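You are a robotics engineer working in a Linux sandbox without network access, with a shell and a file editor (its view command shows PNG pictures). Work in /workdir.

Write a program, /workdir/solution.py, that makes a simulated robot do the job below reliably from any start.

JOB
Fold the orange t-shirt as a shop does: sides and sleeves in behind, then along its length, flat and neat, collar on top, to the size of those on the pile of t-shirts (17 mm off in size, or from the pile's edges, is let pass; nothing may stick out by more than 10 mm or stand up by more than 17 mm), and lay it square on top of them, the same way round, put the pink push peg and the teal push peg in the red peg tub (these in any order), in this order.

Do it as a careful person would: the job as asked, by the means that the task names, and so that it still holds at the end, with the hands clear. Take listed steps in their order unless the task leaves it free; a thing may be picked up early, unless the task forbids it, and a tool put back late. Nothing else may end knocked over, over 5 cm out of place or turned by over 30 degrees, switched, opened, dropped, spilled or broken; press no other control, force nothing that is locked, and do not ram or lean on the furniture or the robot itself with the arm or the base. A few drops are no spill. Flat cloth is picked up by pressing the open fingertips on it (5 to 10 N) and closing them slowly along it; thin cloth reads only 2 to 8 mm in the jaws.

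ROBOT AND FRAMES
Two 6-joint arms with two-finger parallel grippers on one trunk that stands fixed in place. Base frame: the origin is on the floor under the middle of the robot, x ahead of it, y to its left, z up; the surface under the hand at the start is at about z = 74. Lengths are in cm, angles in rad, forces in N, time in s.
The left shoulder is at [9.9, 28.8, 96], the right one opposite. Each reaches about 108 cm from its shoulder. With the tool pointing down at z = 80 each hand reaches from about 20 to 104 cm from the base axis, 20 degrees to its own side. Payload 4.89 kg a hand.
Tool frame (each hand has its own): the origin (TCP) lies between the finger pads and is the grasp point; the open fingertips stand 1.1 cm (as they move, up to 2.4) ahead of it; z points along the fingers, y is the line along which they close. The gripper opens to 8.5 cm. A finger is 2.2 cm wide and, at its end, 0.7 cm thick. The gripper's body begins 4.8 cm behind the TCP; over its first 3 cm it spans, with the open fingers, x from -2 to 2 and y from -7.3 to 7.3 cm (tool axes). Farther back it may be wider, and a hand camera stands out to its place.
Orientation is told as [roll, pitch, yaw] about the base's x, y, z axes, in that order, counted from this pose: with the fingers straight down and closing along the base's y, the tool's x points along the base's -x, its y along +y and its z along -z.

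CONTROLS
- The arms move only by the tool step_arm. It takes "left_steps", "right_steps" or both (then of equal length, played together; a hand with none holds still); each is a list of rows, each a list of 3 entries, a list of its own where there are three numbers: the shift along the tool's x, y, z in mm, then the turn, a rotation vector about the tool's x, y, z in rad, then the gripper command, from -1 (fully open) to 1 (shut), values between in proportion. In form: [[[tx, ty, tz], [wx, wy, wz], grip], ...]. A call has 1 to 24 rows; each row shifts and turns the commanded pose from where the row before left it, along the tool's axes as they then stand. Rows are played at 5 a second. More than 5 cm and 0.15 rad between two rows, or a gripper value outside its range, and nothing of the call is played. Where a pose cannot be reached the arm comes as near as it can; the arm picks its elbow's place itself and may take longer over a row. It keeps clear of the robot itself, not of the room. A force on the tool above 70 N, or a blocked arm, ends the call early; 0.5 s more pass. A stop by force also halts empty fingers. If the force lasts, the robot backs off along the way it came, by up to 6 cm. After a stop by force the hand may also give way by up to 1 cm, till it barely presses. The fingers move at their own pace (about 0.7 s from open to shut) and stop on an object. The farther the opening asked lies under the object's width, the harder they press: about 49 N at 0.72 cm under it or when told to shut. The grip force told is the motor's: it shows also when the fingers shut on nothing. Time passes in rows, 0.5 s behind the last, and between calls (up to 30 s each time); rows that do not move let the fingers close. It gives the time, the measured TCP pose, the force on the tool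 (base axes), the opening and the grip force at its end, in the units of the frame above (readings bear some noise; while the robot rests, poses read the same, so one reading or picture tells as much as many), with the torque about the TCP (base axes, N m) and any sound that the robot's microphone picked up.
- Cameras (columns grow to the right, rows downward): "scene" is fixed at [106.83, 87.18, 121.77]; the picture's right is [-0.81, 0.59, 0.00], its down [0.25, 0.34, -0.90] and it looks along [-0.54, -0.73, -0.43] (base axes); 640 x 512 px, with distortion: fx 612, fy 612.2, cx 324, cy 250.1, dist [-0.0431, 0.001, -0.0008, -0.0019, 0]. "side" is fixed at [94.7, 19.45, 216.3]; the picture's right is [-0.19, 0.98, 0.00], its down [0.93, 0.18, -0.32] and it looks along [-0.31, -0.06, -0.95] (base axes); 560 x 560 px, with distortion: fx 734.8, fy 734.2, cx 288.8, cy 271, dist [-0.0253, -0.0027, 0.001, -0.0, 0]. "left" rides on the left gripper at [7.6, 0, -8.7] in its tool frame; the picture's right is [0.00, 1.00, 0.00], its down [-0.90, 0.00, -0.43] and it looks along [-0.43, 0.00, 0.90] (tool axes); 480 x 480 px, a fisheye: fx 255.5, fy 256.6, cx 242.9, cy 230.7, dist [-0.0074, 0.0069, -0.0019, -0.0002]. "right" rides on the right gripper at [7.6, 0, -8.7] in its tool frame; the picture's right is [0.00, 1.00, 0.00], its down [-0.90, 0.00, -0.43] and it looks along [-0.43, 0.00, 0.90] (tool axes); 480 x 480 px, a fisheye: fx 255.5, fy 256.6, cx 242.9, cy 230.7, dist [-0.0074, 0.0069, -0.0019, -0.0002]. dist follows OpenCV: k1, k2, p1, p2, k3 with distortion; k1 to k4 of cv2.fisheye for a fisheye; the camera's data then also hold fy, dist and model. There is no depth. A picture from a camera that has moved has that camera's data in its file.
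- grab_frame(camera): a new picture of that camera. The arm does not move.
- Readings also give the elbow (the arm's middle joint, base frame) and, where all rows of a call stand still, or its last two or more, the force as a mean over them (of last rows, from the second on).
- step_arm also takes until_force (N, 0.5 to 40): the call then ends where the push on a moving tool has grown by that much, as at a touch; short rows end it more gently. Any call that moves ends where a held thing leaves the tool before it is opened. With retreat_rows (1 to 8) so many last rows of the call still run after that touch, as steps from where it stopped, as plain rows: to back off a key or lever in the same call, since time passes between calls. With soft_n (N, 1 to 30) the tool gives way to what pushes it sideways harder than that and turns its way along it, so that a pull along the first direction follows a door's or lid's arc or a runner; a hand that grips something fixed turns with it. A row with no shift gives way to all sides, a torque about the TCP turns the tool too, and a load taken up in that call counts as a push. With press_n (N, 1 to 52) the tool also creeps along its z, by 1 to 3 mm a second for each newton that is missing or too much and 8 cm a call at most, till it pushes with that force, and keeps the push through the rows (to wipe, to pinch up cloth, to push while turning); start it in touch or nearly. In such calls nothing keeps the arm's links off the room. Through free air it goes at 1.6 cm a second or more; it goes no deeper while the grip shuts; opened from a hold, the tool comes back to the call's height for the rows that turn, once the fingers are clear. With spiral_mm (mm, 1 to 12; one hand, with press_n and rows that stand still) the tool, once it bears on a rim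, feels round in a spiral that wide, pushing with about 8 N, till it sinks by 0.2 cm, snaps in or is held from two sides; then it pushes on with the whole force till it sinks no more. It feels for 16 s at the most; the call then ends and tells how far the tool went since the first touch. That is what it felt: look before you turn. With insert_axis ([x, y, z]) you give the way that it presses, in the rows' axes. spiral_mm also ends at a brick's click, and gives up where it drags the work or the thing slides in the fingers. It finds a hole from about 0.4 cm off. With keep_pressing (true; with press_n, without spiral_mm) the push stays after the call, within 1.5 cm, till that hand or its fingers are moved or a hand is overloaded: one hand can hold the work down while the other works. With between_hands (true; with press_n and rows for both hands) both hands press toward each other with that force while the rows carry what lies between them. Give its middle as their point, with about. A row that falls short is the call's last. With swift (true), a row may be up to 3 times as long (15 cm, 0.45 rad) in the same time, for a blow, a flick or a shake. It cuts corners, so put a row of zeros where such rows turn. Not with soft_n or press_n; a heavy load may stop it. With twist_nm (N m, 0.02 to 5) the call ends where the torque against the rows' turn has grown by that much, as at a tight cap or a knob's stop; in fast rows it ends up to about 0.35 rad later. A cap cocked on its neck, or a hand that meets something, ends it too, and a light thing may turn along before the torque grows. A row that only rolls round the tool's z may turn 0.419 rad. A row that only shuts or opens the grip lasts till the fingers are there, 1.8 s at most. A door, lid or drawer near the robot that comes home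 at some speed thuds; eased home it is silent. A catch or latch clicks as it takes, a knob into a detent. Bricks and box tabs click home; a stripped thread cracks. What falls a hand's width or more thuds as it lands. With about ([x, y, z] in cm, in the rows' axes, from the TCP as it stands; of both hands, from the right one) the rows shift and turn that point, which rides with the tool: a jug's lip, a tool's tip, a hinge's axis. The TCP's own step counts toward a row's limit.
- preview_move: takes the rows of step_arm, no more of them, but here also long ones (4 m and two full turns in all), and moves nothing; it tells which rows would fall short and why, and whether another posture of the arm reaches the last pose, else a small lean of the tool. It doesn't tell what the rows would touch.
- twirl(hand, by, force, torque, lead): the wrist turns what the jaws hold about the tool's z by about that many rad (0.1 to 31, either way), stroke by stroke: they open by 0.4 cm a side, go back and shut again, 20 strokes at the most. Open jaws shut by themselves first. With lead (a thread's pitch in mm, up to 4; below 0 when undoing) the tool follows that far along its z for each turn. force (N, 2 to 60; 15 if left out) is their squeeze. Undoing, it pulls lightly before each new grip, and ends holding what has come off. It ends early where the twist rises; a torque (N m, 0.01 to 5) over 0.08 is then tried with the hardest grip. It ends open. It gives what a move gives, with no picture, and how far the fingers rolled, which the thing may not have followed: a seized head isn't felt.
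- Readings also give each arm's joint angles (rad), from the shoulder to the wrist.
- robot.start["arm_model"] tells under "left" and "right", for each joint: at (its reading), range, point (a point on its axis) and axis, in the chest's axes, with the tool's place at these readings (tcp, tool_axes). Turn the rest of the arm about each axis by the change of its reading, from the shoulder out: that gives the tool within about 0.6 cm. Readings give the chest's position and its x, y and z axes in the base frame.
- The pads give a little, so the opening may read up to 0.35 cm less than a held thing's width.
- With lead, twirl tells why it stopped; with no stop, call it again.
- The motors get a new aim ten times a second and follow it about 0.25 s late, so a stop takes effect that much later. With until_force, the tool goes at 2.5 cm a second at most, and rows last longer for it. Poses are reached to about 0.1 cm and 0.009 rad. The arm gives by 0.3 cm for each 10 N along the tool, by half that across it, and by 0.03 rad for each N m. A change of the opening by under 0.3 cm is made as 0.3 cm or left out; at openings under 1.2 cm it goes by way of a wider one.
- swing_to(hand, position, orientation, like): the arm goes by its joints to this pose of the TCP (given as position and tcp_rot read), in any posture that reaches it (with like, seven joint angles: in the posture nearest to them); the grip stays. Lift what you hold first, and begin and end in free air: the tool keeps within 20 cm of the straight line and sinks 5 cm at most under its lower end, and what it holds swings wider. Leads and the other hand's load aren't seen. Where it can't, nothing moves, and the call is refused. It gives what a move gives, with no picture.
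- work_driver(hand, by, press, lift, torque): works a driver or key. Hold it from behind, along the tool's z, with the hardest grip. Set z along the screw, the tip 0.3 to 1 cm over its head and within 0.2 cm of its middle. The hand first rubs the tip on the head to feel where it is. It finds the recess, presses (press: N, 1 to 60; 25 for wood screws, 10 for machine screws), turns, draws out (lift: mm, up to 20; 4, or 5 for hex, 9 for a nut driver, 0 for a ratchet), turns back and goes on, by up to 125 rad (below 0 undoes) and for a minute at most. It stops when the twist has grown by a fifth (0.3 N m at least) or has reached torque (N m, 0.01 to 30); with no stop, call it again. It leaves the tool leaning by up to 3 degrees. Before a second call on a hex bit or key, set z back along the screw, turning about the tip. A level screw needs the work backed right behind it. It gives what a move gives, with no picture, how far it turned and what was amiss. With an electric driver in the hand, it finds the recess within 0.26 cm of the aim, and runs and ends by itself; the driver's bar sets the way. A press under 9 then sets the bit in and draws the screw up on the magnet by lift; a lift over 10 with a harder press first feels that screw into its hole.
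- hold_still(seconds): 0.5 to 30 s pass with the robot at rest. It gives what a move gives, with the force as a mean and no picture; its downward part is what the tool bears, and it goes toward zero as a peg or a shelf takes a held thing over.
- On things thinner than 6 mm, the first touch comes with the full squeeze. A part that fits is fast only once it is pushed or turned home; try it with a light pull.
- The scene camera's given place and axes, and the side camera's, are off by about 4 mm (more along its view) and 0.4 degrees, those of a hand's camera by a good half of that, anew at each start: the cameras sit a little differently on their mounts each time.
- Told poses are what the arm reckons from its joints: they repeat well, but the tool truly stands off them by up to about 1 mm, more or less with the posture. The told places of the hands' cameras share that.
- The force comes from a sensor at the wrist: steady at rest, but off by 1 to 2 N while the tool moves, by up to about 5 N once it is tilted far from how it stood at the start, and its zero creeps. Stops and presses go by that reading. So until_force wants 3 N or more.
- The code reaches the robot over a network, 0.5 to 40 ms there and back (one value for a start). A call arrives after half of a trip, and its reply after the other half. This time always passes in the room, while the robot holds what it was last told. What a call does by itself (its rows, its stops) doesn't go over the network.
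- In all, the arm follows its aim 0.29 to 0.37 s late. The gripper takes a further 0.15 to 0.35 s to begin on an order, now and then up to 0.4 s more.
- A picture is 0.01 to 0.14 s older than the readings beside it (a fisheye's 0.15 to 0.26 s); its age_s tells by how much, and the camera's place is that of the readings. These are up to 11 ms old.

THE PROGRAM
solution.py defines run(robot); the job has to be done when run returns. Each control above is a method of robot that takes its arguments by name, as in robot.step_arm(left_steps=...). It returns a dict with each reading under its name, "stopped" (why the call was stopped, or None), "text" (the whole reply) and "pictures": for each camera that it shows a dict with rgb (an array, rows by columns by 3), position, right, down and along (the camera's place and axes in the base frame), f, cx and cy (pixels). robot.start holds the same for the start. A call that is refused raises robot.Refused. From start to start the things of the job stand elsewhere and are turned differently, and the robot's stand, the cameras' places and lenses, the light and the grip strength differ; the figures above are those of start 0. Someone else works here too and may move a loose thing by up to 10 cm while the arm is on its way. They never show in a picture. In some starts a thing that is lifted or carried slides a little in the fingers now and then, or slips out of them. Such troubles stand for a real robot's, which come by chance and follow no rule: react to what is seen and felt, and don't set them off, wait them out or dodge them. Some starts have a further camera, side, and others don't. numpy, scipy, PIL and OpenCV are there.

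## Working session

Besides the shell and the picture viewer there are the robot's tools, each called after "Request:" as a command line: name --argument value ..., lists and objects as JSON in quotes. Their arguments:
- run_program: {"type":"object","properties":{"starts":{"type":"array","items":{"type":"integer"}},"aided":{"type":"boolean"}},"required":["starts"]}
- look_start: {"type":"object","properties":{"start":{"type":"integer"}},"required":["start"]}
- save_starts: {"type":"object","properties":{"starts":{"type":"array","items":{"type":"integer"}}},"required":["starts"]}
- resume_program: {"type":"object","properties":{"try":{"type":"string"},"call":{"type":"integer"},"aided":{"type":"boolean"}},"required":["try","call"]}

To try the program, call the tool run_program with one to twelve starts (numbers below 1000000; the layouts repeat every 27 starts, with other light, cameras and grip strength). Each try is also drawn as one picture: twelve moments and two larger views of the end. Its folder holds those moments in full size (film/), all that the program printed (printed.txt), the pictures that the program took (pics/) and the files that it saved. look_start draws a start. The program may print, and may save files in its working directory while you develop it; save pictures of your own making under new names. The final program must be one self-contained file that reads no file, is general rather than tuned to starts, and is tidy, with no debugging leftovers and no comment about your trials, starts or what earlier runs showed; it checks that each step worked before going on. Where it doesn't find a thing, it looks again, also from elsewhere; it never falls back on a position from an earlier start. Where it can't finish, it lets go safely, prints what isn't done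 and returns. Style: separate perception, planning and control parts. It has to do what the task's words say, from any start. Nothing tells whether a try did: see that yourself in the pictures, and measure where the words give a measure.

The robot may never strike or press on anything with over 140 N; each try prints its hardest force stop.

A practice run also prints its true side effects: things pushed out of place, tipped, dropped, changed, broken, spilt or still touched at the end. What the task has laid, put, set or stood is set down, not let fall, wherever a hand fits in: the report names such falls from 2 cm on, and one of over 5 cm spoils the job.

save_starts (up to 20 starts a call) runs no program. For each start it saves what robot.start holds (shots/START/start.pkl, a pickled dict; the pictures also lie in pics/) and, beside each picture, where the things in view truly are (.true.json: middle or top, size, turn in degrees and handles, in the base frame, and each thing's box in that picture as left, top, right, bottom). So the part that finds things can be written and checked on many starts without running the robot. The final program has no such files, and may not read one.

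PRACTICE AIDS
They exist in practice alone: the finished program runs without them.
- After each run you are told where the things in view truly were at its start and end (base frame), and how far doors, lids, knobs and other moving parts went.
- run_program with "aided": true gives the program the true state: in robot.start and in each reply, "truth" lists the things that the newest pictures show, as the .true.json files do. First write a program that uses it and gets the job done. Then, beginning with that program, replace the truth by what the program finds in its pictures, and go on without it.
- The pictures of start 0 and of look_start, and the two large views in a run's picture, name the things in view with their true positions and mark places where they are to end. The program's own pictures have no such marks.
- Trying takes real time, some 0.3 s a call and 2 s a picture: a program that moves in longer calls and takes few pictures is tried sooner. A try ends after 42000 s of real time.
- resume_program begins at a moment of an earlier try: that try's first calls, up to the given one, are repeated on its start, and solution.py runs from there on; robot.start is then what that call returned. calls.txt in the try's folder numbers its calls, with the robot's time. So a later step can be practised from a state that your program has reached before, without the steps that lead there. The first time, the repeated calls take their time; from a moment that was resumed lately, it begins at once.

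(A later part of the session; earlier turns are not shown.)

```bash
cd /workdir; for s in 0 5 20; do echo == $s; awk '/^measured T4/{f=1} /^located pile/{if(f)exit} f' runs/017_start$s/log.txt | grep -E "^(t=|measured)" | cut -c1-190 | tail -n +6; done; cat dev/sub.py; sed -n 1,200p dev/fake3.py
```

```text
== 0
t=156.2  | l [65.74, -36.35, 90.84] [0.0, -0.459, -0.918] F[-0.6, 0.7, 1.2] w8.53 g0 | r [73.09, -48.7, 90.71] [0.002, -0.201, 2.122] F[-0.7, 0.2, 0.1] w8.53 g0
t=157.3  | l [65.33, -36.42, 82.41] [0.005, -0.439, -0.92] F[-0.2, 0.1, 3.3] w8.53 g0 | r [73.12, -48.77, 82.42] [0.002, -0.203, 2.133] F[-0.2, 0.0, 1.6] w8.53 g1
t=159.1  | l [65.45, -36.6, 82.24] [0.005, -0.439, -0.92] F[-2.0, 1.7, 7.1] w8.57 g1 | r [73.08, -48.67, 82.07] [-0.003, -0.195, 2.133] F[0.5, -1.4, 8.2] w8.57 g0
t=160.3  | l [65.41, -36.45, 86.37] [-0.002, -0.433, -0.925] F[-0.8, -0.2, 1.0] w8.53 g0 | r [73.02, -48.63, 86.43] [0.0, -0.206, 2.122] F[-0.4, 0.1, 0.1] w8.53 g0
t=161.9  | l [73.78, -31.31, 82.58] [-0.003, -0.426, -0.826] F[-0.8, -0.2, 4.0] w8.53 g0 | r [81.55, -43.46, 82.27] [0.003, -0.199, 2.131] F[-0.3, 0.3, 1.5] w8.53 g0
t=163.6  | l [73.87, -31.42, 82.38] [-0.012, -0.424, -0.826] F[-3.5, 1.0, 9.2] w8.57 g1 | r [81.49, -43.38, 81.98] [0.011, -0.194, 2.131] F[-0.6, -1.8, 8.7] w8.57 g1
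t=164.7  | l [73.78, -31.2, 86.28] [0.012, -0.447, -0.826] F[-1.1, 0.3, 0.2] w8.53 g0 | r [81.41, -43.4, 86.35] [-0.009, -0.204, 2.124] F[0.2, 0.3, -0.1] w8.53 g0
t=169.9  | l [51.88, 53.99, 104.06] [-0.009, 0.0, -0.002] F[-0.1, 0.2, -0.2] w8.53 g0 | r [81.49, -43.39, 89.57] [-0.009, -0.206, 2.124] F[-0.4, 0.3, 0.0] w8.53 g0
t=174.0  | l [51.9, 53.99, 104.07] [-0.007, 0.0, -0.003] F[-0.6, -0.1, -0.1] w8.53 g0 | r [79.64, -40.09, 108.39] [0.0, -0.005, 0.0] F[0.1, -0.1, -0.6] w8.53 g0
measured T7 [-10.27   1.55] -5.9 w [18.96 18.52 18.08] skew -0.16 far [ 9.7  10.5  11.22] pile ([73.6, -40.4, 79.2], 30.0)
t=176.2  | l [77.23, 47.1, 105.95] [0.0, -0.004, 0.005] F[-0.4, 1.1, 0.0] w8.53 g0 | r [79.59, -40.13, 108.41] [0.0, -0.005, 0.002] F[-0.2, 0.3, -0.1] w8.53 g0
t=178.3  | l [60.77, 38.89, 100.96] [0.005, 0.002, -0.002] F[0.1, 0.1, 0.0] w8.53 g0 | r [79.6, -40.1, 108.39] [0.0, -0.005, 0.002] F[-0.2, 0.1, 0.1] w8.53 g0
t=180.8  | l [60.78, 38.87, 100.96] [0.005, 0.002, -0.004] F[0.2, 0.0, 0.0] w8.53 g0 | r [51.98, -54.0, 104.46] [0.002, 0.002, 0.002] F[-0.2, 0.0, -0.1] w8.53 g0
t=182.5  | l [54.76, 38.68, 87.84] [0.0, 0.003, 0.513] F[0.0, -0.6, 0.4] w4.39 g0 | r [51.97, -54.0, 104.46] [0.002, 0.003, 0.002] F[-0.4, -0.1, -0.3] w8.53 g0
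t=187.7  | l [54.81, 38.76, 76.71] [0.0, 0.003, 0.513] F[-0.4, 0.4, -0.1] w4.39 g0 | r [51.97, -54.0, 104.46] [0.002, 0.003, 0.002] F[-0.2, 0.0, 0.0] w8.53 g0
t=189.9  | l [54.81, 38.75, 76.71] [0.004, -0.003, 0.513] F[-0.4, 0.2, 0.0] w1.84 g18 | r [51.97, -54.0, 104.46] [0.002, 0.003, 0.002] F[-0.3, 0.0, -0.1] w8.53 g0
t=192.4  | l [69.88, 48.38, 84.02] [-0.002, 0.002, 0.941] F[-1.0, 0.0, -0.4] w1.84 g19 | r [51.97, -54.0, 104.46] [0.002, 0.003, 0.002] F[-0.1, 0.1, 0.0] w8.53 g0
t=196.3 stopped in row 6 (left hand): the force on the tool changed by as much as was asked; the commanded pose now lies on the row's line, as far along as the tool got | l [69.94, 48.38, 77
t=197.6  | l [69.96, 48.38, 77.22] [-0.002, 0.0, 0.941] F[-0.3, 0.2, -0.3] w3.03 g0 | r [51.97, -54.0, 104.46] [0.002, 0.003, 0.002] F[-0.1, 0.2, -0.2] w8.53 g0
t=199.1  | l [69.9, 48.4, 89.38] [-0.002, 0.0, 0.941] F[-0.6, 0.3, -0.6] w3.03 g0 | r [51.97, -53.99, 104.46] [0.002, 0.003, 0.002] F[-0.1, 0.2, 0.1] w8.53 g0
t=201.4  | l [77.45, 47.21, 105.95] [0.0, -0.003, 0.004] F[-0.2, 0.3, -0.2] w8.47 g0 | r [51.97, -54.0, 104.46] [0.002, 0.003, 0.002] F[-0.1, 0.2, 0.2] w8.53 g0
t=202.7  | l [77.46, 47.21, 105.91] [0.004, 0.0, 0.0] F[0.3, 0.1, -0.3] w8.47 g0 | r [51.97, -54.0, 104.46] [0.002, 0.003, 0.002] F[-0.3, 0.3, 0.2] w8.53 g0
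t=205.2  | l [77.44, 47.25, 105.92] [0.004, 0.0, 0.0] F[-0.8, 0.6, -0.5] w8.47 g0 | r [58.08, -24.47, 100.96] [0.001, 0.002, 0.0] F[-0.2, -0.2, -0.7] w8.53 g0
t=207.6  | l [77.46, 47.23, 105.92] [0.004, 0.0, 0.0] F[-0.2, 0.4, -0.4] w8.47 g0 | r [51.89, -53.97, 104.39] [0.002, 0.002, 0.0] F[-0.3, 0.3, 0.2] w8.53 g0
t=211.9  | l [51.99, -24.49, 87.99] [-0.003, -0.002, -0.874] F[-0.1, 0.4, -0.5] w4.39 g0 | r [51.91, -53.96, 104.39] [0.001, 0.002, 0.0] F[0.0, 0.3, -0.5] w8.53 g0
t=217.2  | l [52.05, -24.51, 76.79] [-0.003, -0.002, -0.874] F[-0.3, 0.0, 0.8] w4.35 g0 | r [51.92, -53.94, 104.39] [0.001, 0.002, 0.0] F[0.0, 0.5, -0.3] w8.53 g0
t=219.4  | l [52.13, -24.41, 76.71] [0.005, 0.0, -0.875] F[0.4, 0.1, 0.5] w1.84 g18 | r [51.92, -53.94, 104.39] [0.001, 0.002, 0.0] F[0.0, 0.2, -0.3] w8.53 g0
t=225.0  | l [69.68, 34.75, 83.95] [0.0, 0.002, 0.658] F[-0.8, -0.7, 0.5] w1.84 g18 | r [51.92, -53.93, 104.4] [0.001, 0.002, 0.0] F[-0.3, 0.0, -0.2] w8.53 g0
t=226.5  | l [72.97, 46.13, 84.06] [-0.002, -0.005, 0.954] F[0.1, -0.4, -0.3] w1.84 g18 | r [51.93, -53.93, 104.39] [0.001, 0.002, 0.0] F[-0.2, 0.2, -0.2] w8.53 g0
t=230.3 stopped in row 6 (left hand): the force on the tool changed by as much as was asked; the commanded pose now lies on the row's line, as far along as the tool got | l [73.0, 46.13, 77.
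t=231.6  | l [73.02, 46.14, 77.21] [0.003, 0.003, 0.954] F[-0.7, 0.0, 0.1] w3.03 g0 | r [51.92, -53.94, 104.39] [0.001, 0.002, 0.0] F[-0.1, 0.1, -0.3] w8.53 g0
t=233.1  | l [72.97, 46.09, 89.43] [0.003, 0.003, 0.954] F[-0.3, 0.0, -0.4] w3.03 g0 | r [51.93, -53.94, 104.39] [0.001, 0.002, 0.0] F[0.1, 0.2, -0.3] w8.53 g0
t=235.6  | l [77.5, 47.19, 105.84] [-0.001, 0.0, 0.002] F[-0.2, 0.2, -0.4] w8.53 g0 | r [51.92, -53.94, 104.39] [0.001, 0.002, 0.0] F[-0.1, -0.1, -0.2] w8.53 g0
t=238.1  | l [51.98, 54.03, 104.4] [0.002, -0.001, -0.005] F[0.4, 0.2, -0.3] w8.53 g0 | r [52.0, -54.01, 104.39] [0.001, 0.002, 0.0] F[-0.6, -0.1, -0.4] w8.53 g0
== 5
t=153.5  | l [57.98, -36.66, 90.84] [0.0, -0.431, -0.988] F[0.1, 1.7, -0.3] w8.28 g0 | r [65.06, -49.04, 90.79] [-0.003, -0.201, 2.104] F[0.0, -0.2, -0.7] w8.52 g0
t=154.6  | l [57.69, -36.63, 82.64] [-0.002, -0.445, -1.033] F[1.5, 1.6, 3.7] w8.32 g1 | r [64.96, -49.17, 82.37] [0.004, -0.204, 2.112] F[-0.2, -0.5, 1.5] w8.52 g1
t=156.2  | l [57.77, -36.66, 82.58] [-0.002, -0.445, -1.033] F[0.5, 2.0, 4.9] w8.32 g1 | r [64.94, -49.12, 82.14] [0.0, -0.201, 2.112] F[0.1, -0.8, 4.0] w8.55 g1
t=157.2  | l [57.54, -36.59, 86.51] [0.004, -0.436, -1.035] F[-0.1, 1.4, -0.2] w8.28 g0 | r [64.98, -49.01, 86.62] [0.0, -0.201, 2.103] F[-0.3, -0.1, -0.4] w8.52 g0
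t=158.9  | l [66.22, -31.55, 82.53] [-0.007, -0.468, -1.006] F[0.3, 0.4, 4.2] w8.32 g1 | r [73.65, -44.01, 82.26] [0.002, -0.202, 2.103] F[0.3, -0.2, 1.0] w8.52 g0
t=160.6  | l [66.28, -31.63, 82.43] [-0.01, -0.467, -1.005] F[0.0, 2.0, 5.5] w8.32 g2 | r [73.63, -44.0, 82.06] [0.007, -0.199, 2.103] F[0.6, -1.6, 4.5] w8.55 g1
t=161.6  | l [66.16, -31.6, 86.52] [0.007, -0.427, -0.993] F[0.3, 1.4, -0.5] w8.28 g0 | r [73.58, -44.0, 86.51] [-0.004, -0.197, 2.105] F[-0.2, 0.1, -0.7] w8.52 g0
t=166.7  | l [51.86, 53.94, 104.45] [-0.005, -0.005, -0.002] F[0.2, 0.1, -0.3] w8.28 g0 | r [73.57, -43.94, 89.63] [-0.002, -0.197, 2.105] F[-0.1, -0.3, -0.9] w8.52 g0
t=170.8  | l [51.86, 53.96, 104.43] [-0.003, -0.005, -0.002] F[0.4, 0.1, -0.4] w8.28 g0 | r [71.7, -40.64, 108.37] [0.009, 0.002, 0.004] F[0.1, -0.4, -0.8] w8.52 g0
measured T7 [-10.74   0.53] -3.8 w [18.22 17.95 17.68] skew -0.03 far [ 8.62  9.73 10.81] pile ([65.7, -40.3, 79.2], 30.0)
t=175.8  | l [61.95, -34.02, 90.49] [-0.007, -0.421, -0.979] F[0.4, 1.3, -0.2] w8.28 g0 | r [69.4, -46.65, 90.86] [0.0, -0.199, 2.101] F[0.2, 0.1, -0.1] w8.52 g0
t=176.9  | l [62.07, -34.09, 82.56] [0.006, -0.447, -1.041] F[0.1, 1.3, 4.9] w8.32 g1 | r [69.36, -46.57, 82.26] [-0.002, -0.197, 2.11] F[0.4, -0.7, 3.7] w8.52 g0
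t=178.4  | l [63.4, -34.88, 82.43] [-0.009, -0.454, -0.963] F[-3.7, 5.0, 8.1] w8.40 g4 | r [70.83, -47.28, 82.09] [0.0, -0.197, 2.11] F[-1.1, 0.2, 1.4] w8.52 g0
t=179.5  | l [63.49, -34.86, 87.31] [0.007, -0.471, -0.937] F[0.4, 1.8, -0.4] w8.28 g0 | r [70.98, -47.38, 87.74] [-0.002, -0.195, 2.101] F[0.1, -0.3, -0.6] w8.52 g0
t=184.6  | l [51.55, 54.03, 103.96] [-0.011, -0.005, 0.001] F[0.2, -0.2, -0.2] w8.28 g0 | r [70.98, -47.37, 87.72] [0.0, -0.197, 2.102] F[-0.2, -0.1, -0.5] w8.52 g0
t=188.6  | l [51.53, 54.05, 103.97] [-0.009, -0.005, 0.0] F[0.0, -0.3, 0.2] w8.28 g0 | r [71.91, -40.64, 108.46] [0.0, 0.002, -0.002] F[0.0, -0.6, -0.9] w8.52 g0
measured T8 [-10.28  -0.17] -4.7 w [17.53 17.62 17.7 ] skew 0.10 far [ 9.19 10.23 11.34] pile ([65.7, -40.3, 79.2], 30.0)
t=191.2  | l [83.62, 42.71, 105.75] [0.003, 0.003, 0.0] F[-0.2, 0.2, -0.4] w8.28 g0 | r [71.9, -40.63, 108.45] [0.002, 0.002, 0.0] F[-0.1, -0.3, -0.7] w8.52 g0
t=193.5  | l [61.42, 49.4, 100.95] [0.0, -0.002, 0.002] F[0.6, 0.2, 0.1] w8.28 g0 | r [71.91, -40.61, 108.43] [0.002, 0.002, 0.0] F[-0.2, -0.3, -0.9] w8.52 g0
t=195.7  | l [61.45, 49.33, 100.95] [0.002, 0.0, 0.0] F[0.2, 0.0, -0.1] w8.28 g0 | r [51.9, -53.94, 104.43] [0.002, 0.0, 0.0] F[-0.4, 0.2, -0.6] w8.52 g0
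t=198.8  | l [55.51, 49.25, 87.77] [-0.004, -0.005, -1.387] F[-0.1, 0.1, 0.1] w4.45 g0 | r [51.94, -53.93, 104.43] [0.002, 0.002, 0.0] F[-0.2, -0.4, -0.6] w8.52 g0
t=204.0  | l [55.57, 49.29, 76.74] [0.003, 0.004, -1.394] F[0.2, -0.2, 0.1] w4.45 g0 | r [51.94, -53.93, 104.43] [0.002, 0.002, 0.0] F[-0.2, -0.3, -0.9] w8.52 g0
t=206.1  | l [55.56, 49.29, 76.74] [0.003, 0.004, -1.394] F[0.1, -0.3, 0.2] w1.85 g16 | r [51.94, -53.93, 104.43] [0.002, 0.002, 0.0] F[-0.5, -0.4, -0.8] w8.52 g0
t=211.6  | l [75.66, 43.12, 84.07] [0.002, 0.003, 1.326] F[-0.3, 0.6, -0.5] w1.85 g16 | r [51.94, -53.93, 104.43] [0.002, 0.002, 0.0] F[-0.2, -0.5, -0.6] w8.52 g0
t=215.4 stopped in row 6 (left hand): the force on the tool changed by as much as was asked; the commanded pose now lies on the row's line, as far along as the tool got | l [75.75, 43.1, 77.
t=216.7  | l [75.63, 43.09, 77.24] [-0.004, 0.0, 1.325] F[0.4, 0.2, -0.1] w3.04 g0 | r [51.94, -53.93, 104.43] [0.002, 0.002, 0.0] F[-0.1, -0.6, -0.7] w8.52 g0
t=218.2  | l [75.69, 43.1, 89.42] [-0.004, 0.0, 1.325] F[0.1, 0.1, -0.2] w3.04 g0 | r [51.94, -53.92, 104.43] [0.002, 0.002, 0.0] F[-0.2, -0.7, -0.6] w8.52 g0
t=221.1  | l [83.47, 42.64, 105.84] [-0.003, 0.0, 0.007] F[0.1, 0.1, -0.4] w8.48 g0 | r [51.94, -53.93, 104.43] [0.002, 0.002, 0.0] F[0.0, -0.5, -0.7] w8.52 g0
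t=222.3  | l [83.45, 42.64, 105.96] [-0.003, 0.0, 0.0] F[-0.1, 0.1, -0.9] w8.48 g0 | r [51.94, -53.93, 104.43] [0.002, 0.002, 0.0] F[0.1, -0.3, -0.8] w8.52 g0
t=225.2  | l [83.44, 42.66, 105.97] [-0.003, 0.0, 0.0] F[0.0, 0.0, 0.0] w8.48 g0 | r [71.01, -17.73, 100.9] [0.0, 0.002, 0.0] F[-0.3, -0.8, -0.7] w8.52 g0
t=228.0  | l [83.5, 42.61, 105.99] [-0.003, 0.0, 0.0] F[0.5, 0.2, -0.1] w8.48 g0 | r [52.03, -53.99, 104.41] [0.002, 0.002, 0.0] F[0.2, -0.4, -0.5] w8.52 g0
t=232.5  | l [65.0, -17.44, 87.47] [0.005, 0.004, 0.388] F[0.1, 0.3, -0.1] w4.36 g0 | r [52.02, -53.99, 104.41] [0.002, 0.002, 0.0] F[0.1, -0.5, -0.6] w8.52 g0
t=237.6  | l [65.13, -17.59, 76.76] [0.004, -0.004, 0.388] F[0.2, 0.1, 0.2] w4.36 g0 | r [52.01, -54.0, 104.41] [0.002, 0.002, 0.0] F[-0.1, -0.4, -0.7] w8.52 g0
t=239.7  | l [65.14, -17.58, 76.76] [-0.005, -0.001, 0.38] F[0.3, 0.2, 0.0] w1.85 g16 | r [52.01, -54.0, 104.41] [0.002, 0.002, 0.0] F[0.0, -0.4, -0.7] w8.52 g0
t=245.3  | l [79.15, 42.26, 83.92] [-0.002, -0.005, 1.335] F[-0.3, 0.1, -0.6] w1.85 g16 | r [52.03, -53.96, 104.42] [0.002, 0.002, 0.0] F[-0.1, -0.1, -0.3] w8.52 g0
t=249.1 stopped in row 6 (left hand): the force on the tool changed by as much as was asked; the commanded pose now lies on the row's line, as far along as the tool got | l [79.37, 42.08, 77
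t=250.3  | l [79.36, 42.1, 77.26] [0.002, 0.005, 1.337] F[0.4, 0.1, 0.0] w3.04 g0 | r [52.01, -54.0, 104.41] [0.002, 0.002, 0.0] F[-0.2, -0.2, -0.6] w8.52 g0
t=251.8  | l [79.38, 42.07, 89.37] [0.002, 0.005, 1.337] F[0.1, -0.4, 0.2] w3.04 g0 | r [52.02, -54.0, 104.4] [0.002, 0.002, 0.0] F[-0.1, -0.1, -0.6] w8.52 g0
t=254.7  | l [83.47, 42.58, 105.87] [-0.002, -0.002, -0.004] F[-0.3, 0.0, -0.3] w8.52 g0 | r [52.01, -54.0, 104.41] [0.002, 0.002, 0.0] F[-0.1, -0.4, -0.7] w8.52 g0
t=257.4  | l [51.98, 54.0, 104.43] [-0.002, -0.004, -0.002] F[0.5, 0.1, -0.1] w8.52 g0 | r [52.02, -53.98, 104.4] [0.002, 0.002, 0.0] F[-0.1, -0.8, -0.5] w8.52 g0
== 20
t=182.3  | l [69.67, -26.56, 90.67] [0.0, -0.452, -1.501] F[0.0, 1.7, -0.3] w8.52 g0 | r [69.84, -41.1, 90.76] [0.004, -0.197, 1.565] F[-1.1, 1.0, 0.3] w8.52 g0
t=183.4  | l [69.9, -26.64, 82.35] [0.004, -0.468, -1.548] F[-2.2, 2.8, 9.6] w8.56 g1 | r [69.79, -41.12, 82.08] [-0.002, -0.204, 1.567] F[-1.5, 2.7, 10.9] w8.56 g0
t=184.9  | l [71.42, -26.6, 82.21] [-0.014, -0.482, -1.536] F[-7.5, 1.3, 13.0] w8.68 g5 | r [70.75, -41.14, 82.01] [0.007, -0.194, 1.508] F[-4.2, -1.1, 9.6] w8.60 g4
t=185.9 stopped in row 2 (left hand): the held thing left the tool; the commanded pose is now the measured one | l [71.88, -26.51, 87.1] [0.012, -0.44, -1.511] F[-0.3, 1.3, -0.2] w8.52 g0 | 
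t=186.8  | l [71.65, -26.6, 87.82] [0.007, -0.447, -1.508] F[-0.4, 0.9, -0.1] w8.52 g0 | r [70.83, -41.1, 87.81] [-0.002, -0.197, 1.508] F[0.3, -0.3, -0.5] w8.52 g0
t=191.5  | l [52.5, 54.04, 104.61] [0.0, 0.005, -0.005] F[1.1, -0.2, -0.1] w8.52 g0 | r [70.85, -41.13, 87.79] [-0.004, -0.195, 1.508] F[0.0, 0.6, 0.1] w8.52 g0
t=194.8  | l [52.49, 54.05, 104.61] [0.002, 0.005, -0.007] F[0.9, -0.6, 0.0] w8.52 g0 | r [75.88, -34.21, 108.39] [0.007, 0.002, -0.002] F[-0.4, 0.6, 0.1] w8.52 g0
measured T8 [-9.65  0.45] -2.6 w [19.21 19.15 19.08] skew 0.08 far [10.82 11.46 12.41] pile ([70.1, -34.0, 79.2], -1.0)
t=197.4  | l [84.86, 42.08, 105.89] [0.0, 0.004, 0.002] F[0.1, 0.1, -0.2] w8.52 g0 | r [75.87, -34.24, 108.39] [0.007, 0.002, -0.002] F[-0.1, -0.2, 0.2] w8.52 g0
t=199.7  | l [61.47, 46.6, 100.87] [-0.004, -0.004, 0.002] F[0.8, 0.0, 0.1] w8.52 g0 | r [75.88, -34.2, 108.38] [0.007, 0.002, -0.002] F[-0.2, -0.1, -0.2] w8.52 g0
t=202.2  | l [61.49, 46.58, 100.86] [-0.004, -0.002, 0.0] F[0.7, -0.3, -0.4] w8.52 g0 | r [51.98, -54.12, 104.47] [0.0, -0.002, -0.002] F[0.7, 0.7, 0.3] w8.52 g0
t=203.8  | l [55.47, 46.41, 87.74] [0.004, 0.004, -0.44] F[0.7, -0.5, -0.8] w4.36 g0 | r [52.03, -54.09, 104.48] [-0.002, -0.002, 0.0] F[0.6, 1.2, 0.7] w8.52 g0
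t=209.0  | l [55.49, 46.4, 76.79] [0.0, -0.003, -0.44] F[0.5, -0.4, 0.3] w4.36 g0 | r [52.02, -54.05, 104.45] [-0.002, -0.002, 0.0] F[0.7, 1.4, 0.5] w8.52 g0
t=211.2  | l [55.4, 46.3, 76.76] [0.0, -0.003, -0.44] F[0.4, 0.2, 0.1] w1.84 g19 | r [52.01, -54.05, 104.45] [-0.002, -0.002, 0.0] F[0.8, 1.3, 0.1] w8.52 g0
t=215.1  | l [77.13, 42.82, 83.97] [0.002, 0.002, 1.211] F[0.3, -0.5, -0.4] w1.84 g19 | r [52.01, -54.06, 104.45] [-0.002, -0.002, 0.0] F[0.6, 0.6, 0.3] w8.52 g0
t=219.0 stopped in row 6 (left hand): the force on the tool changed by as much as was asked; the commanded pose now lies on the row's line, as far along as the tool got | l [77.07, 42.77, 77
t=220.2  | l [77.09, 42.78, 77.22] [0.002, 0.0, 1.213] F[0.4, 0.3, -0.6] w3.04 g0 | r [52.01, -54.05, 104.45] [-0.002, -0.002, 0.0] F[-0.1, 0.5, 0.2] w8.52 g0
t=221.7  | l [77.09, 42.77, 89.41] [0.002, 0.0, 1.213] F[0.5, 0.3, -0.3] w3.04 g0 | r [52.02, -54.05, 104.45] [-0.002, -0.002, 0.0] F[0.6, 0.5, 0.1] w8.52 g0
t=224.4  | l [84.74, 42.02, 105.85] [0.0, -0.004, 0.002] F[0.2, -0.4, -0.5] w8.52 g0 | r [52.01, -54.05, 104.45] [-0.002, -0.002, 0.0] F[0.6, 0.5, 0.2] w8.52 g0
t=225.7  | l [84.96, 42.1, 105.96] [0.0, -0.005, 0.002] F[-0.3, 0.0, -0.8] w8.52 g0 | r [52.01, -54.05, 104.45] [-0.002, -0.002, 0.0] F[0.9, 0.9, 0.2] w8.52 g0
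t=227.4  | l [84.95, 42.12, 105.96] [0.0, -0.005, 0.002] F[0.2, -0.3, -0.4] w8.52 g0 | r [60.14, -51.17, 100.96] [-0.002, 0.0, 0.0] F[-0.3, 0.5, 0.6] w8.52 g0
t=228.9  | l [84.96, 42.1, 105.95] [0.0, -0.005, 0.002] F[0.0, -0.2, -0.6] w8.52 g0 | r [60.4, -51.25, 100.94] [-0.002, -0.002, 0.0] F[-0.1, 0.0, 0.0] w8.52 g0
t=231.5  | l [51.99, 54.02, 104.59] [0.0, 0.006, 0.002] F[0.5, 0.1, -0.4] w8.52 g0 | r [60.36, -51.28, 100.97] [-0.002, -0.002, 0.0] F[-0.4, 0.4, 0.2] w8.52 g0
t=233.2  | l [52.0, 54.02, 104.58] [0.0, 0.007, 0.001] F[0.6, -0.2, -0.4] w8.52 g0 | r [54.13, -51.06, 87.8] [0.005, 0.003, 0.0] F[-0.1, 0.7, 1.0] w4.36 g0
t=238.3  | l [52.0, 54.02, 104.58] [0.0, 0.007, 0.001] F[0.9, -0.2, -0.1] w8.52 g0 | r [54.21, -51.12, 76.72] [-0.002, -0.002, 0.009] F[0.4, 1.0, 0.9] w4.36 g0
t=240.5  | l [52.0, 54.02, 104.59] [0.0, 0.007, 0.001] F[0.8, -0.4, -0.2] w8.52 g0 | r [54.22, -51.23, 76.81] [0.004, 0.003, 0.0] F[-0.5, 0.5, 0.6] w1.84 g19
t=244.4  | l [52.0, 54.03, 104.58] [0.0, 0.007, 0.001] F[0.1, -0.3, -0.1] w8.52 g0 | r [53.79, -14.93, 85.11] [-0.002, 0.003, 0.0] F[-1.0, 0.6, 0.3] w1.84 g19
t=248.7 stopped in row 7 (right hand): the force on the tool changed by as much as was asked; the commanded pose now lies on the row's line, as far along as the tool got | l [52.0, 54.02, 10
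t=250.0  | l [52.0, 54.02, 104.58] [0.0, 0.007, 0.001] F[0.2, -0.3, 0.0] w8.52 g0 | r [53.95, -15.0, 76.88] [0.004, -0.002, 0.009] F[-0.3, 0.7, 0.4] w3.04 g0
t=251.4  | l [52.01, 54.0, 104.58] [0.0, 0.007, 0.001] F[0.4, 0.1, 0.0] w8.52 g0 | r [53.97, -14.97, 89.42] [0.0, -0.003, 0.009] F[-0.5, 0.2, 0.0] w3.04 g0
t=252.9  | l [52.0, 54.02, 104.59] [0.0, 0.007, 0.001] F[0.2, -0.2, -0.5] w8.52 g0 | r [59.88, -14.96, 100.96] [-0.005, 0.0, 0.002] F[-0.4, 0.4, -0.1] w8.52 g0
t=255.6  | l [84.86, 42.06, 105.93] [0.002, 0.002, 0.002] F[-0.2, -0.3, -0.1] w8.52 g0 | r [59.87, -14.97, 100.96] [-0.005, 0.0, 0.0] F[0.0, 0.8, 1.0] w8.52 g0
t=256.9  | l [84.88, 42.03, 105.91] [0.002, 0.002, 0.002] F[-0.2, -0.3, -0.3] w8.52 g0 | r [60.09, -15.18, 100.96] [0.007, 0.0, 0.002] F[-0.4, 0.7, 0.4] w8.52 g0
t=259.7  | l [84.88, 42.05, 105.92] [0.002, 0.002, 0.002] F[0.0, 0.0, 0.1] w8.52 g0 | r [51.82, -53.95, 104.47] [0.003, -0.004, -0.007] F[0.6, 1.1, 0.0] w8.52 g0
t=263.6  | l [54.08, -15.17, 87.83] [-0.002, -0.002, 0.007] F[0.6, 0.5, 0.1] w4.44 g0 | r [51.85, -53.93, 104.46] [0.002, -0.004, -0.007] F[-0.2, 1.9, 0.7] w8.52 g0
t=268.8  | l [54.1, -15.16, 76.67] [-0.003, 0.0, -0.002] F[0.1, 0.0, 0.7] w4.44 g0 | r [51.85, -53.93, 104.45] [0.002, -0.004, -0.007] F[0.1, 1.2, 0.6] w8.52 g0
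t=270.9  | l [54.13, -15.3, 76.8] [-0.001, 0.0, 0.007] F[0.1, 0.1, 0.1] w1.84 g19 | r [51.85, -53.93, 104.45] [0.002, -0.004, -0.007] F[0.0, 1.2, 0.8] w8.52 g0
t=276.4  | l [80.67, 41.45, 84.15] [-0.005, -0.007, 1.211] F[-0.1, -0.7, -0.1] w1.84 g19 | r [51.86, -53.93, 104.45] [0.002, -0.004, -0.007] F[-0.2, 0.7, 0.6] w8.52 g0
t=280.3 stopped in row 6 (left hand): the force on the tool changed by as much as was asked; the commanded pose now lies on the row's line, as far along as the tool got | l [80.74, 41.42, 77
t=281.6  | l [80.72, 41.41, 77.36] [0.0, 0.0, 1.211] F[0.3, 0.4, 0.0] w3.00 g0 | r [51.85, -53.93, 104.45] [0.002, -0.004, -0.007] F[0.0, 1.2, 0.0] w8.52 g0
t=283.0  | l [80.71, 41.41, 89.41] [0.0, 0.0, 1.211] F[0.1, -0.1, -0.5] w3.00 g0 | r [51.86, -53.93, 104.45] [0.002, -0.002, -0.007] F[0.0, 0.8, 0.1] w8.52 g0
t=285.7  | l [85.0, 42.12, 105.87] [-0.002, 0.0, -0.002] F[0.1, -0.7, -0.5] w8.52 g0 | r [51.85, -53.94, 104.45] [0.002, -0.004, -0.007] F[0.0, 0.7, 0.0] w8.52 g0
t=288.5  | l [51.97, 54.08, 104.58] [-0.003, 0.002, 0.0] F[0.5, 0.4, -0.4] w8.52 g0 | r [52.05, -54.01, 104.34] [0.004, -0.002, 0.002] F[0.3, 0.3, 0.5] w8.52 g0
def sub(path,*pairs):
    path='/workdir/'+path; s=open(path).read()
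    for a,b in zip(pairs[::2],pairs[1::2]):
        assert s.count(a)==1,(path,a,s.count(a)); s=s.replace(a,b)
    open(path,'w').write(s)
def between(path,a,b,new):
    path='/workdir/'+path; s=open(path).read(); i=s.index(a); j=s.index(b,i) if b else len(s); open(path,'w').write(s[:i]+new+s[j:])
"""toy stand-in: kinematics, flat-shaded pictures, pushed pile, pegs; fake3.py [-m] [layouts]"""
import sys,pickle,os,numpy as np,importlib.util,time,cv2
sys.path.insert(0,'/workdir/dev'); from layouts import layout; from reach1 import pile_of,EDGE
from scipy.spatial.transform import Rotation as Rot
sp=importlib.util.spec_from_file_location('sol','/workdir/solution.py'); m=importlib.util.module_from_spec(sp); sp.loader.exec_module(m)
m.FAKE=True; Frame,Box=m.Frame,m.Box; R0=np.diag([-1.,1,-1]); MOVE='-m' in sys.argv
COL={'pile':(50,90,200),'tub':(200,30,30),'pink peg':(230,130,190),'teal peg':(30,170,170),'shirt':(230,120,40)}
class Fake:
    class Refused(Exception): pass
    def __init__(s,i):
        s.start=pickle.load(open(f'/workdir/shots/{i}/start.pkl','rb')); L=layout(i%27); L.update(layout(i)); j=i%27; c,y,_=pile_of(j)
        if j==14: c=[79.7,-42]
        s.T={'pile':Box(Frame(c,np.radians(y)),22.9,18.9,6.2)}; s.edge=EDGE[j]; s.rng=np.random.default_rng(i)
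        for n in ('tub','pink peg','teal peg'):
            t=L.get(m.NAMES[n]) or {14:dict(centre=(80,45),yaw=-90),16:dict(centre=(80,45),yaw=-120)}[j]; k=m.KINDS[n]; s.T[n]=Box(Frame(t['centre'],np.radians(t['yaw'])),k.length,k.width,k.top)
        c=np.array(L['orange t-shirt']['own_corners']); s.cloth=Frame((c[0]+c[1])/2,m.bearing(c[0]-c[1])-np.pi/2).world(m.SHIRT); s.stage=0; s.shut=False
        s.cur=dict(s.start); s.t=0; s.P={h:[np.array(s.cur[h+'_position']),Rot.from_euler('xyz',s.cur[h+'_tcp_rot']).as_matrix()@R0,8.5] for h in m.HANDS}
        s.held={}; s.anchor={}; s.home=dict(s.T); s.bad=set(); s.n=0; s.pics=0; s.shuffle=s.rng.integers(3,75) if MOVE else -1; s.slip=MOVE; s.tcloth=0
        s.rays=m.pixel_rays({**s.start['pictures']['left'],'right':(1,0,0),'down':(0,1,0),'along':(0,0,1)})
    def pose(s,h):
        p,R,w=s.P[h]; return m.Pose.from_axes(p+2.4*R[:,2],R,w,0)
    def physics(s):
        Q={h:s.pose(h) for h in m.HANDS}; f=m.fault([Q],margin=-.3)
        if f: s.bad.add(f[:18]+'@%d'%s.stage)
        shut=all(q.width<.1 for q in Q.values())
        if s.shut and not shut:
            s.stage+=1; fl=s.flip; G=fl.target; R=lambda a,b:np.array([(a,9.3),(b,9.3),(b,-9.3),(a,-9.3)])
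            s.cloth=[G.world(m.half_folded(fl.side)),G.world(R(0,43)),G.world(R(19.5,43)),None][min(s.stage,4)-1]
        s.shut=shut
        for h,q in Q.items():
            R=s.P[h][1]
            for n in m.PEGS:
                b=s.T[n]; l=b.frame.local(q.tip)
                if h not in s.held and q.width<1.9 and abs(l[0])<4 and abs(l[1])<1.2 and q.tip[2]<75.7 and not shut: s.held[h]=(n,R.T@(b.frame.o-q.tip),R.T@b.frame.u)
            if h in s.held:
                n,o,u=s.held[h]; o=q.tip+R@o; drop=s.slip and o[2]>76 and s.rng.random()<.05; s.T[n]=s.T[n]._replace(frame=Frame(o,m.bearing(R@u),o[2]))
                if q.width>2.1 or drop:
                    if o[2]>75.2: s.bad.add('slipped' if drop else 'fall %.1f'%(o[2]-74)); s.slip=False
                    del s.held[h]; s.T[n]=s.T[n]._replace(frame=Frame(o,m.bearing(R@u)))
            for n,b in s.T.items():
                inside=n=='tub' and b.distance(q.tip[None,:2])[0]==0
                if n!='pile' and not inside and m.hand_room(q,[b])<-.2 and not(n in m.PEGS and b.distance(q.tip[None,:2])[0]<.3): s.bad.add('hit '+n+'@%d'%s.stage)
            for _ in range(8):
              for k in (1,-1):
                ahead=R[:,0]*np.sign(R[:2,0]@(s.T['pile'].frame.o-q.tip)[:2])
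                p=q.tip-m.shortening(q.width)*R[:,2]+k*(q.width/2+.35)*R[:,1]+1.1*ahead; b=s.T['pile']; F=b.frame; l=F.local(p); pen=np.array([11.45,9.45])-abs(l)
                if p[2]>80 or pen.min()<-.05: s.anchor.pop((h,k),0); continue
                if p[2]>76.3: s.bad.add('pile high')
                a=pen.argmin()
                if (h,k) not in s.anchor: e=l.copy(); e[a]+=np.sign(l[a])*pen[a]; s.anchor[h,k]=e
                r=s.anchor[h,k]; rp=np.array([-r[1],r[0]])/9; f=np.linalg.solve(np.eye(2)+np.outer(rp,rp),l-r)
                if f[a]*r[a]>=0: s.anchor.pop((h,k)); continue
                f[1-a]=np.clip(f[1-a],-abs(f[a]),abs(f[a])); s.T['pile']=b._replace(frame=F.moved(*f,rp@f/9))
        for n in m.PEGS:
            if m.room(s.T['pile'].outline(),[s.T[n]])==0 and s.T[n].frame.o[2]<80: s.bad.add('pile hits '+n)
    def step_arm(s,until_force=None,press_n=None,**kw):
        n=len(kw.get('left_steps') or kw['right_steps']); assert 0<n<=24; stopped=None; s.n+=1
        if s.n==s.shuffle:
            k=s.rng.choice(['tub','pink peg','teal peg','pile']); b=s.T[k]
            for _ in range(30):
                c=b._replace(frame=Frame(b.frame.o+s.rng.uniform(5,10)*m.heading(s.rng.uniform(0,7)),b.frame.yaw))
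                if k not in [x[0] for x in s.held.values()] and m.room(c.outline(),[x for j,x in s.T.items() if j!=k])>2 and c.outline()[:,0].min()>s.edge+1 and (s.cloth is None or m.room(s.cloth,[c])>2): s.T[k]=s.home[k]=c; s.bad.add(f'(moved {k} @{s.stage})'); break
        for i in range(n):
            for h in m.HANDS:
                if h+'_steps' in kw: t,w,g=kw[h+'_steps'][i]; assert np.linalg.norm(t)<=50 and np.linalg.norm(w)<=.15 and abs(g)<=1,(t,w)
            sub=4 if min(s.P[h][0][2] for h in m.HANDS)<82 else 1; old={h:list(v) for h,v in s.P.items()}
            for j in range(1,sub+1):
                for h in m.HANDS:
                    if h+'_steps' in kw:
                        t,w,g=kw[h+'_steps'][i]; p,R,_=old[h]; s.P[h]=[p+R@t/10*j/sub,R@Rot.from_rotvec(np.array(w)*j/sub).as_matrix(),(1-g)*4.25]
                s.physics()
                if until_force and any(s.T[x[0]].frame.o[2]<74+.3*(s.T['tub'].distance(s.T[x[0]].frame.o[None,:2])[0]==0) for x in s.held.values()): stopped='touch'; break
            if stopped: break
        s.t+=.5+.2*n; s.cur=dict(s.cur,clock=s.t,stopped=stopped,text='')
        for h,(p,R,w) in s.P.items():
            s.cur[h+'_position']=p.round(2).tolist(); s.cur[h+'_tcp_rot']=Rot.from_matrix(R@R0).as_euler('xyz').round(3).tolist(); s.cur[h+'_grip_width']=1.9 if h in s.held else .3 if s.shut else w
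        return s.cur
    def grab_frame(s,camera):
        p,R,_=s.P[camera]; s.pics+=1; c=dict(s.start['pictures'][camera],position=p+R@(7.6,0,-8.7),right=R[:,1],down=R@(-.9036,0,-.4285),along=R@(-.4285,0,.9036))
        A=np.array([c['right'],c['down'],c['along']]); d=s.rays@A; sl=d[...,:2]/np.maximum(-d[...,2:],1e-3); g=lambda z:c['position'][:2]+sl*(c['position'][2]-74-z)
        im=np.zeros((480,480,3),'u1'); im[:]=(120,70,90); im[g(0)[...,0]>s.edge]=200
        def draw(P,z,col):
            q=(np.c_[m.along_outline(P,.7),np.full(len(m.along_outline(P,.7)),74+z)]-c['position'])@A.T; r=np.hypot(q[:,0],q[:,1]); th=np.arctan2(r,q[:,2]); th=th*np.polyval([*c['dist'][::-1],1],th**2)
            cv2.fillPoly(im,[np.int32((q[:,:2]/r[:,None]*th[:,None]*(c['f'],c['fy'])+(c['cx'],c['cy']))*16)],col,shift=4)
        if s.cloth is not None: draw(s.cloth,[.3,.4,.5,1.2][s.stage],COL['shirt'])
        for n in ('pile','tub',*m.PEGS):
            b=s.T[n]
            for z in np.linspace(4.1*(n=='pile'),b.top,5): draw(b.outline(),z+b.frame.o[2]-74,COL[n])
        if s.cloth is None:
            for z in (6.3,7.2,8.2): draw(s.T['pile'].outline(),z,COL['shirt'])
        return {'pictures':{camera:dict(c,rgb=im)}}
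os.makedirs('/tmp/fk',exist_ok=True); os.chdir('/tmp/fk'); open('log.txt','w')
for i in [int(a) for a in sys.argv[1:] if a[0]!='-'] or range(27):
    f=Fake(i); m.planned=lambda job,shirt,flip:setattr(f,'flip',flip); t0=time.time(); m.log('=====',i); m.PAR.clear(); m.run(f)
    print(i,'t%.0f calls %d pics %d'%(f.t,f.n,f.pics),'stage',f.stage,'pile %.1f'%m.displacement(f.T['pile'],f.home['pile']),'pegs',[np.round(f.T['tub'].frame.local(f.T[n].frame.o),1).tolist() for n in m.PEGS],sorted(f.bad),'%.0fs'%(time.time()-t0),flush=True)
```

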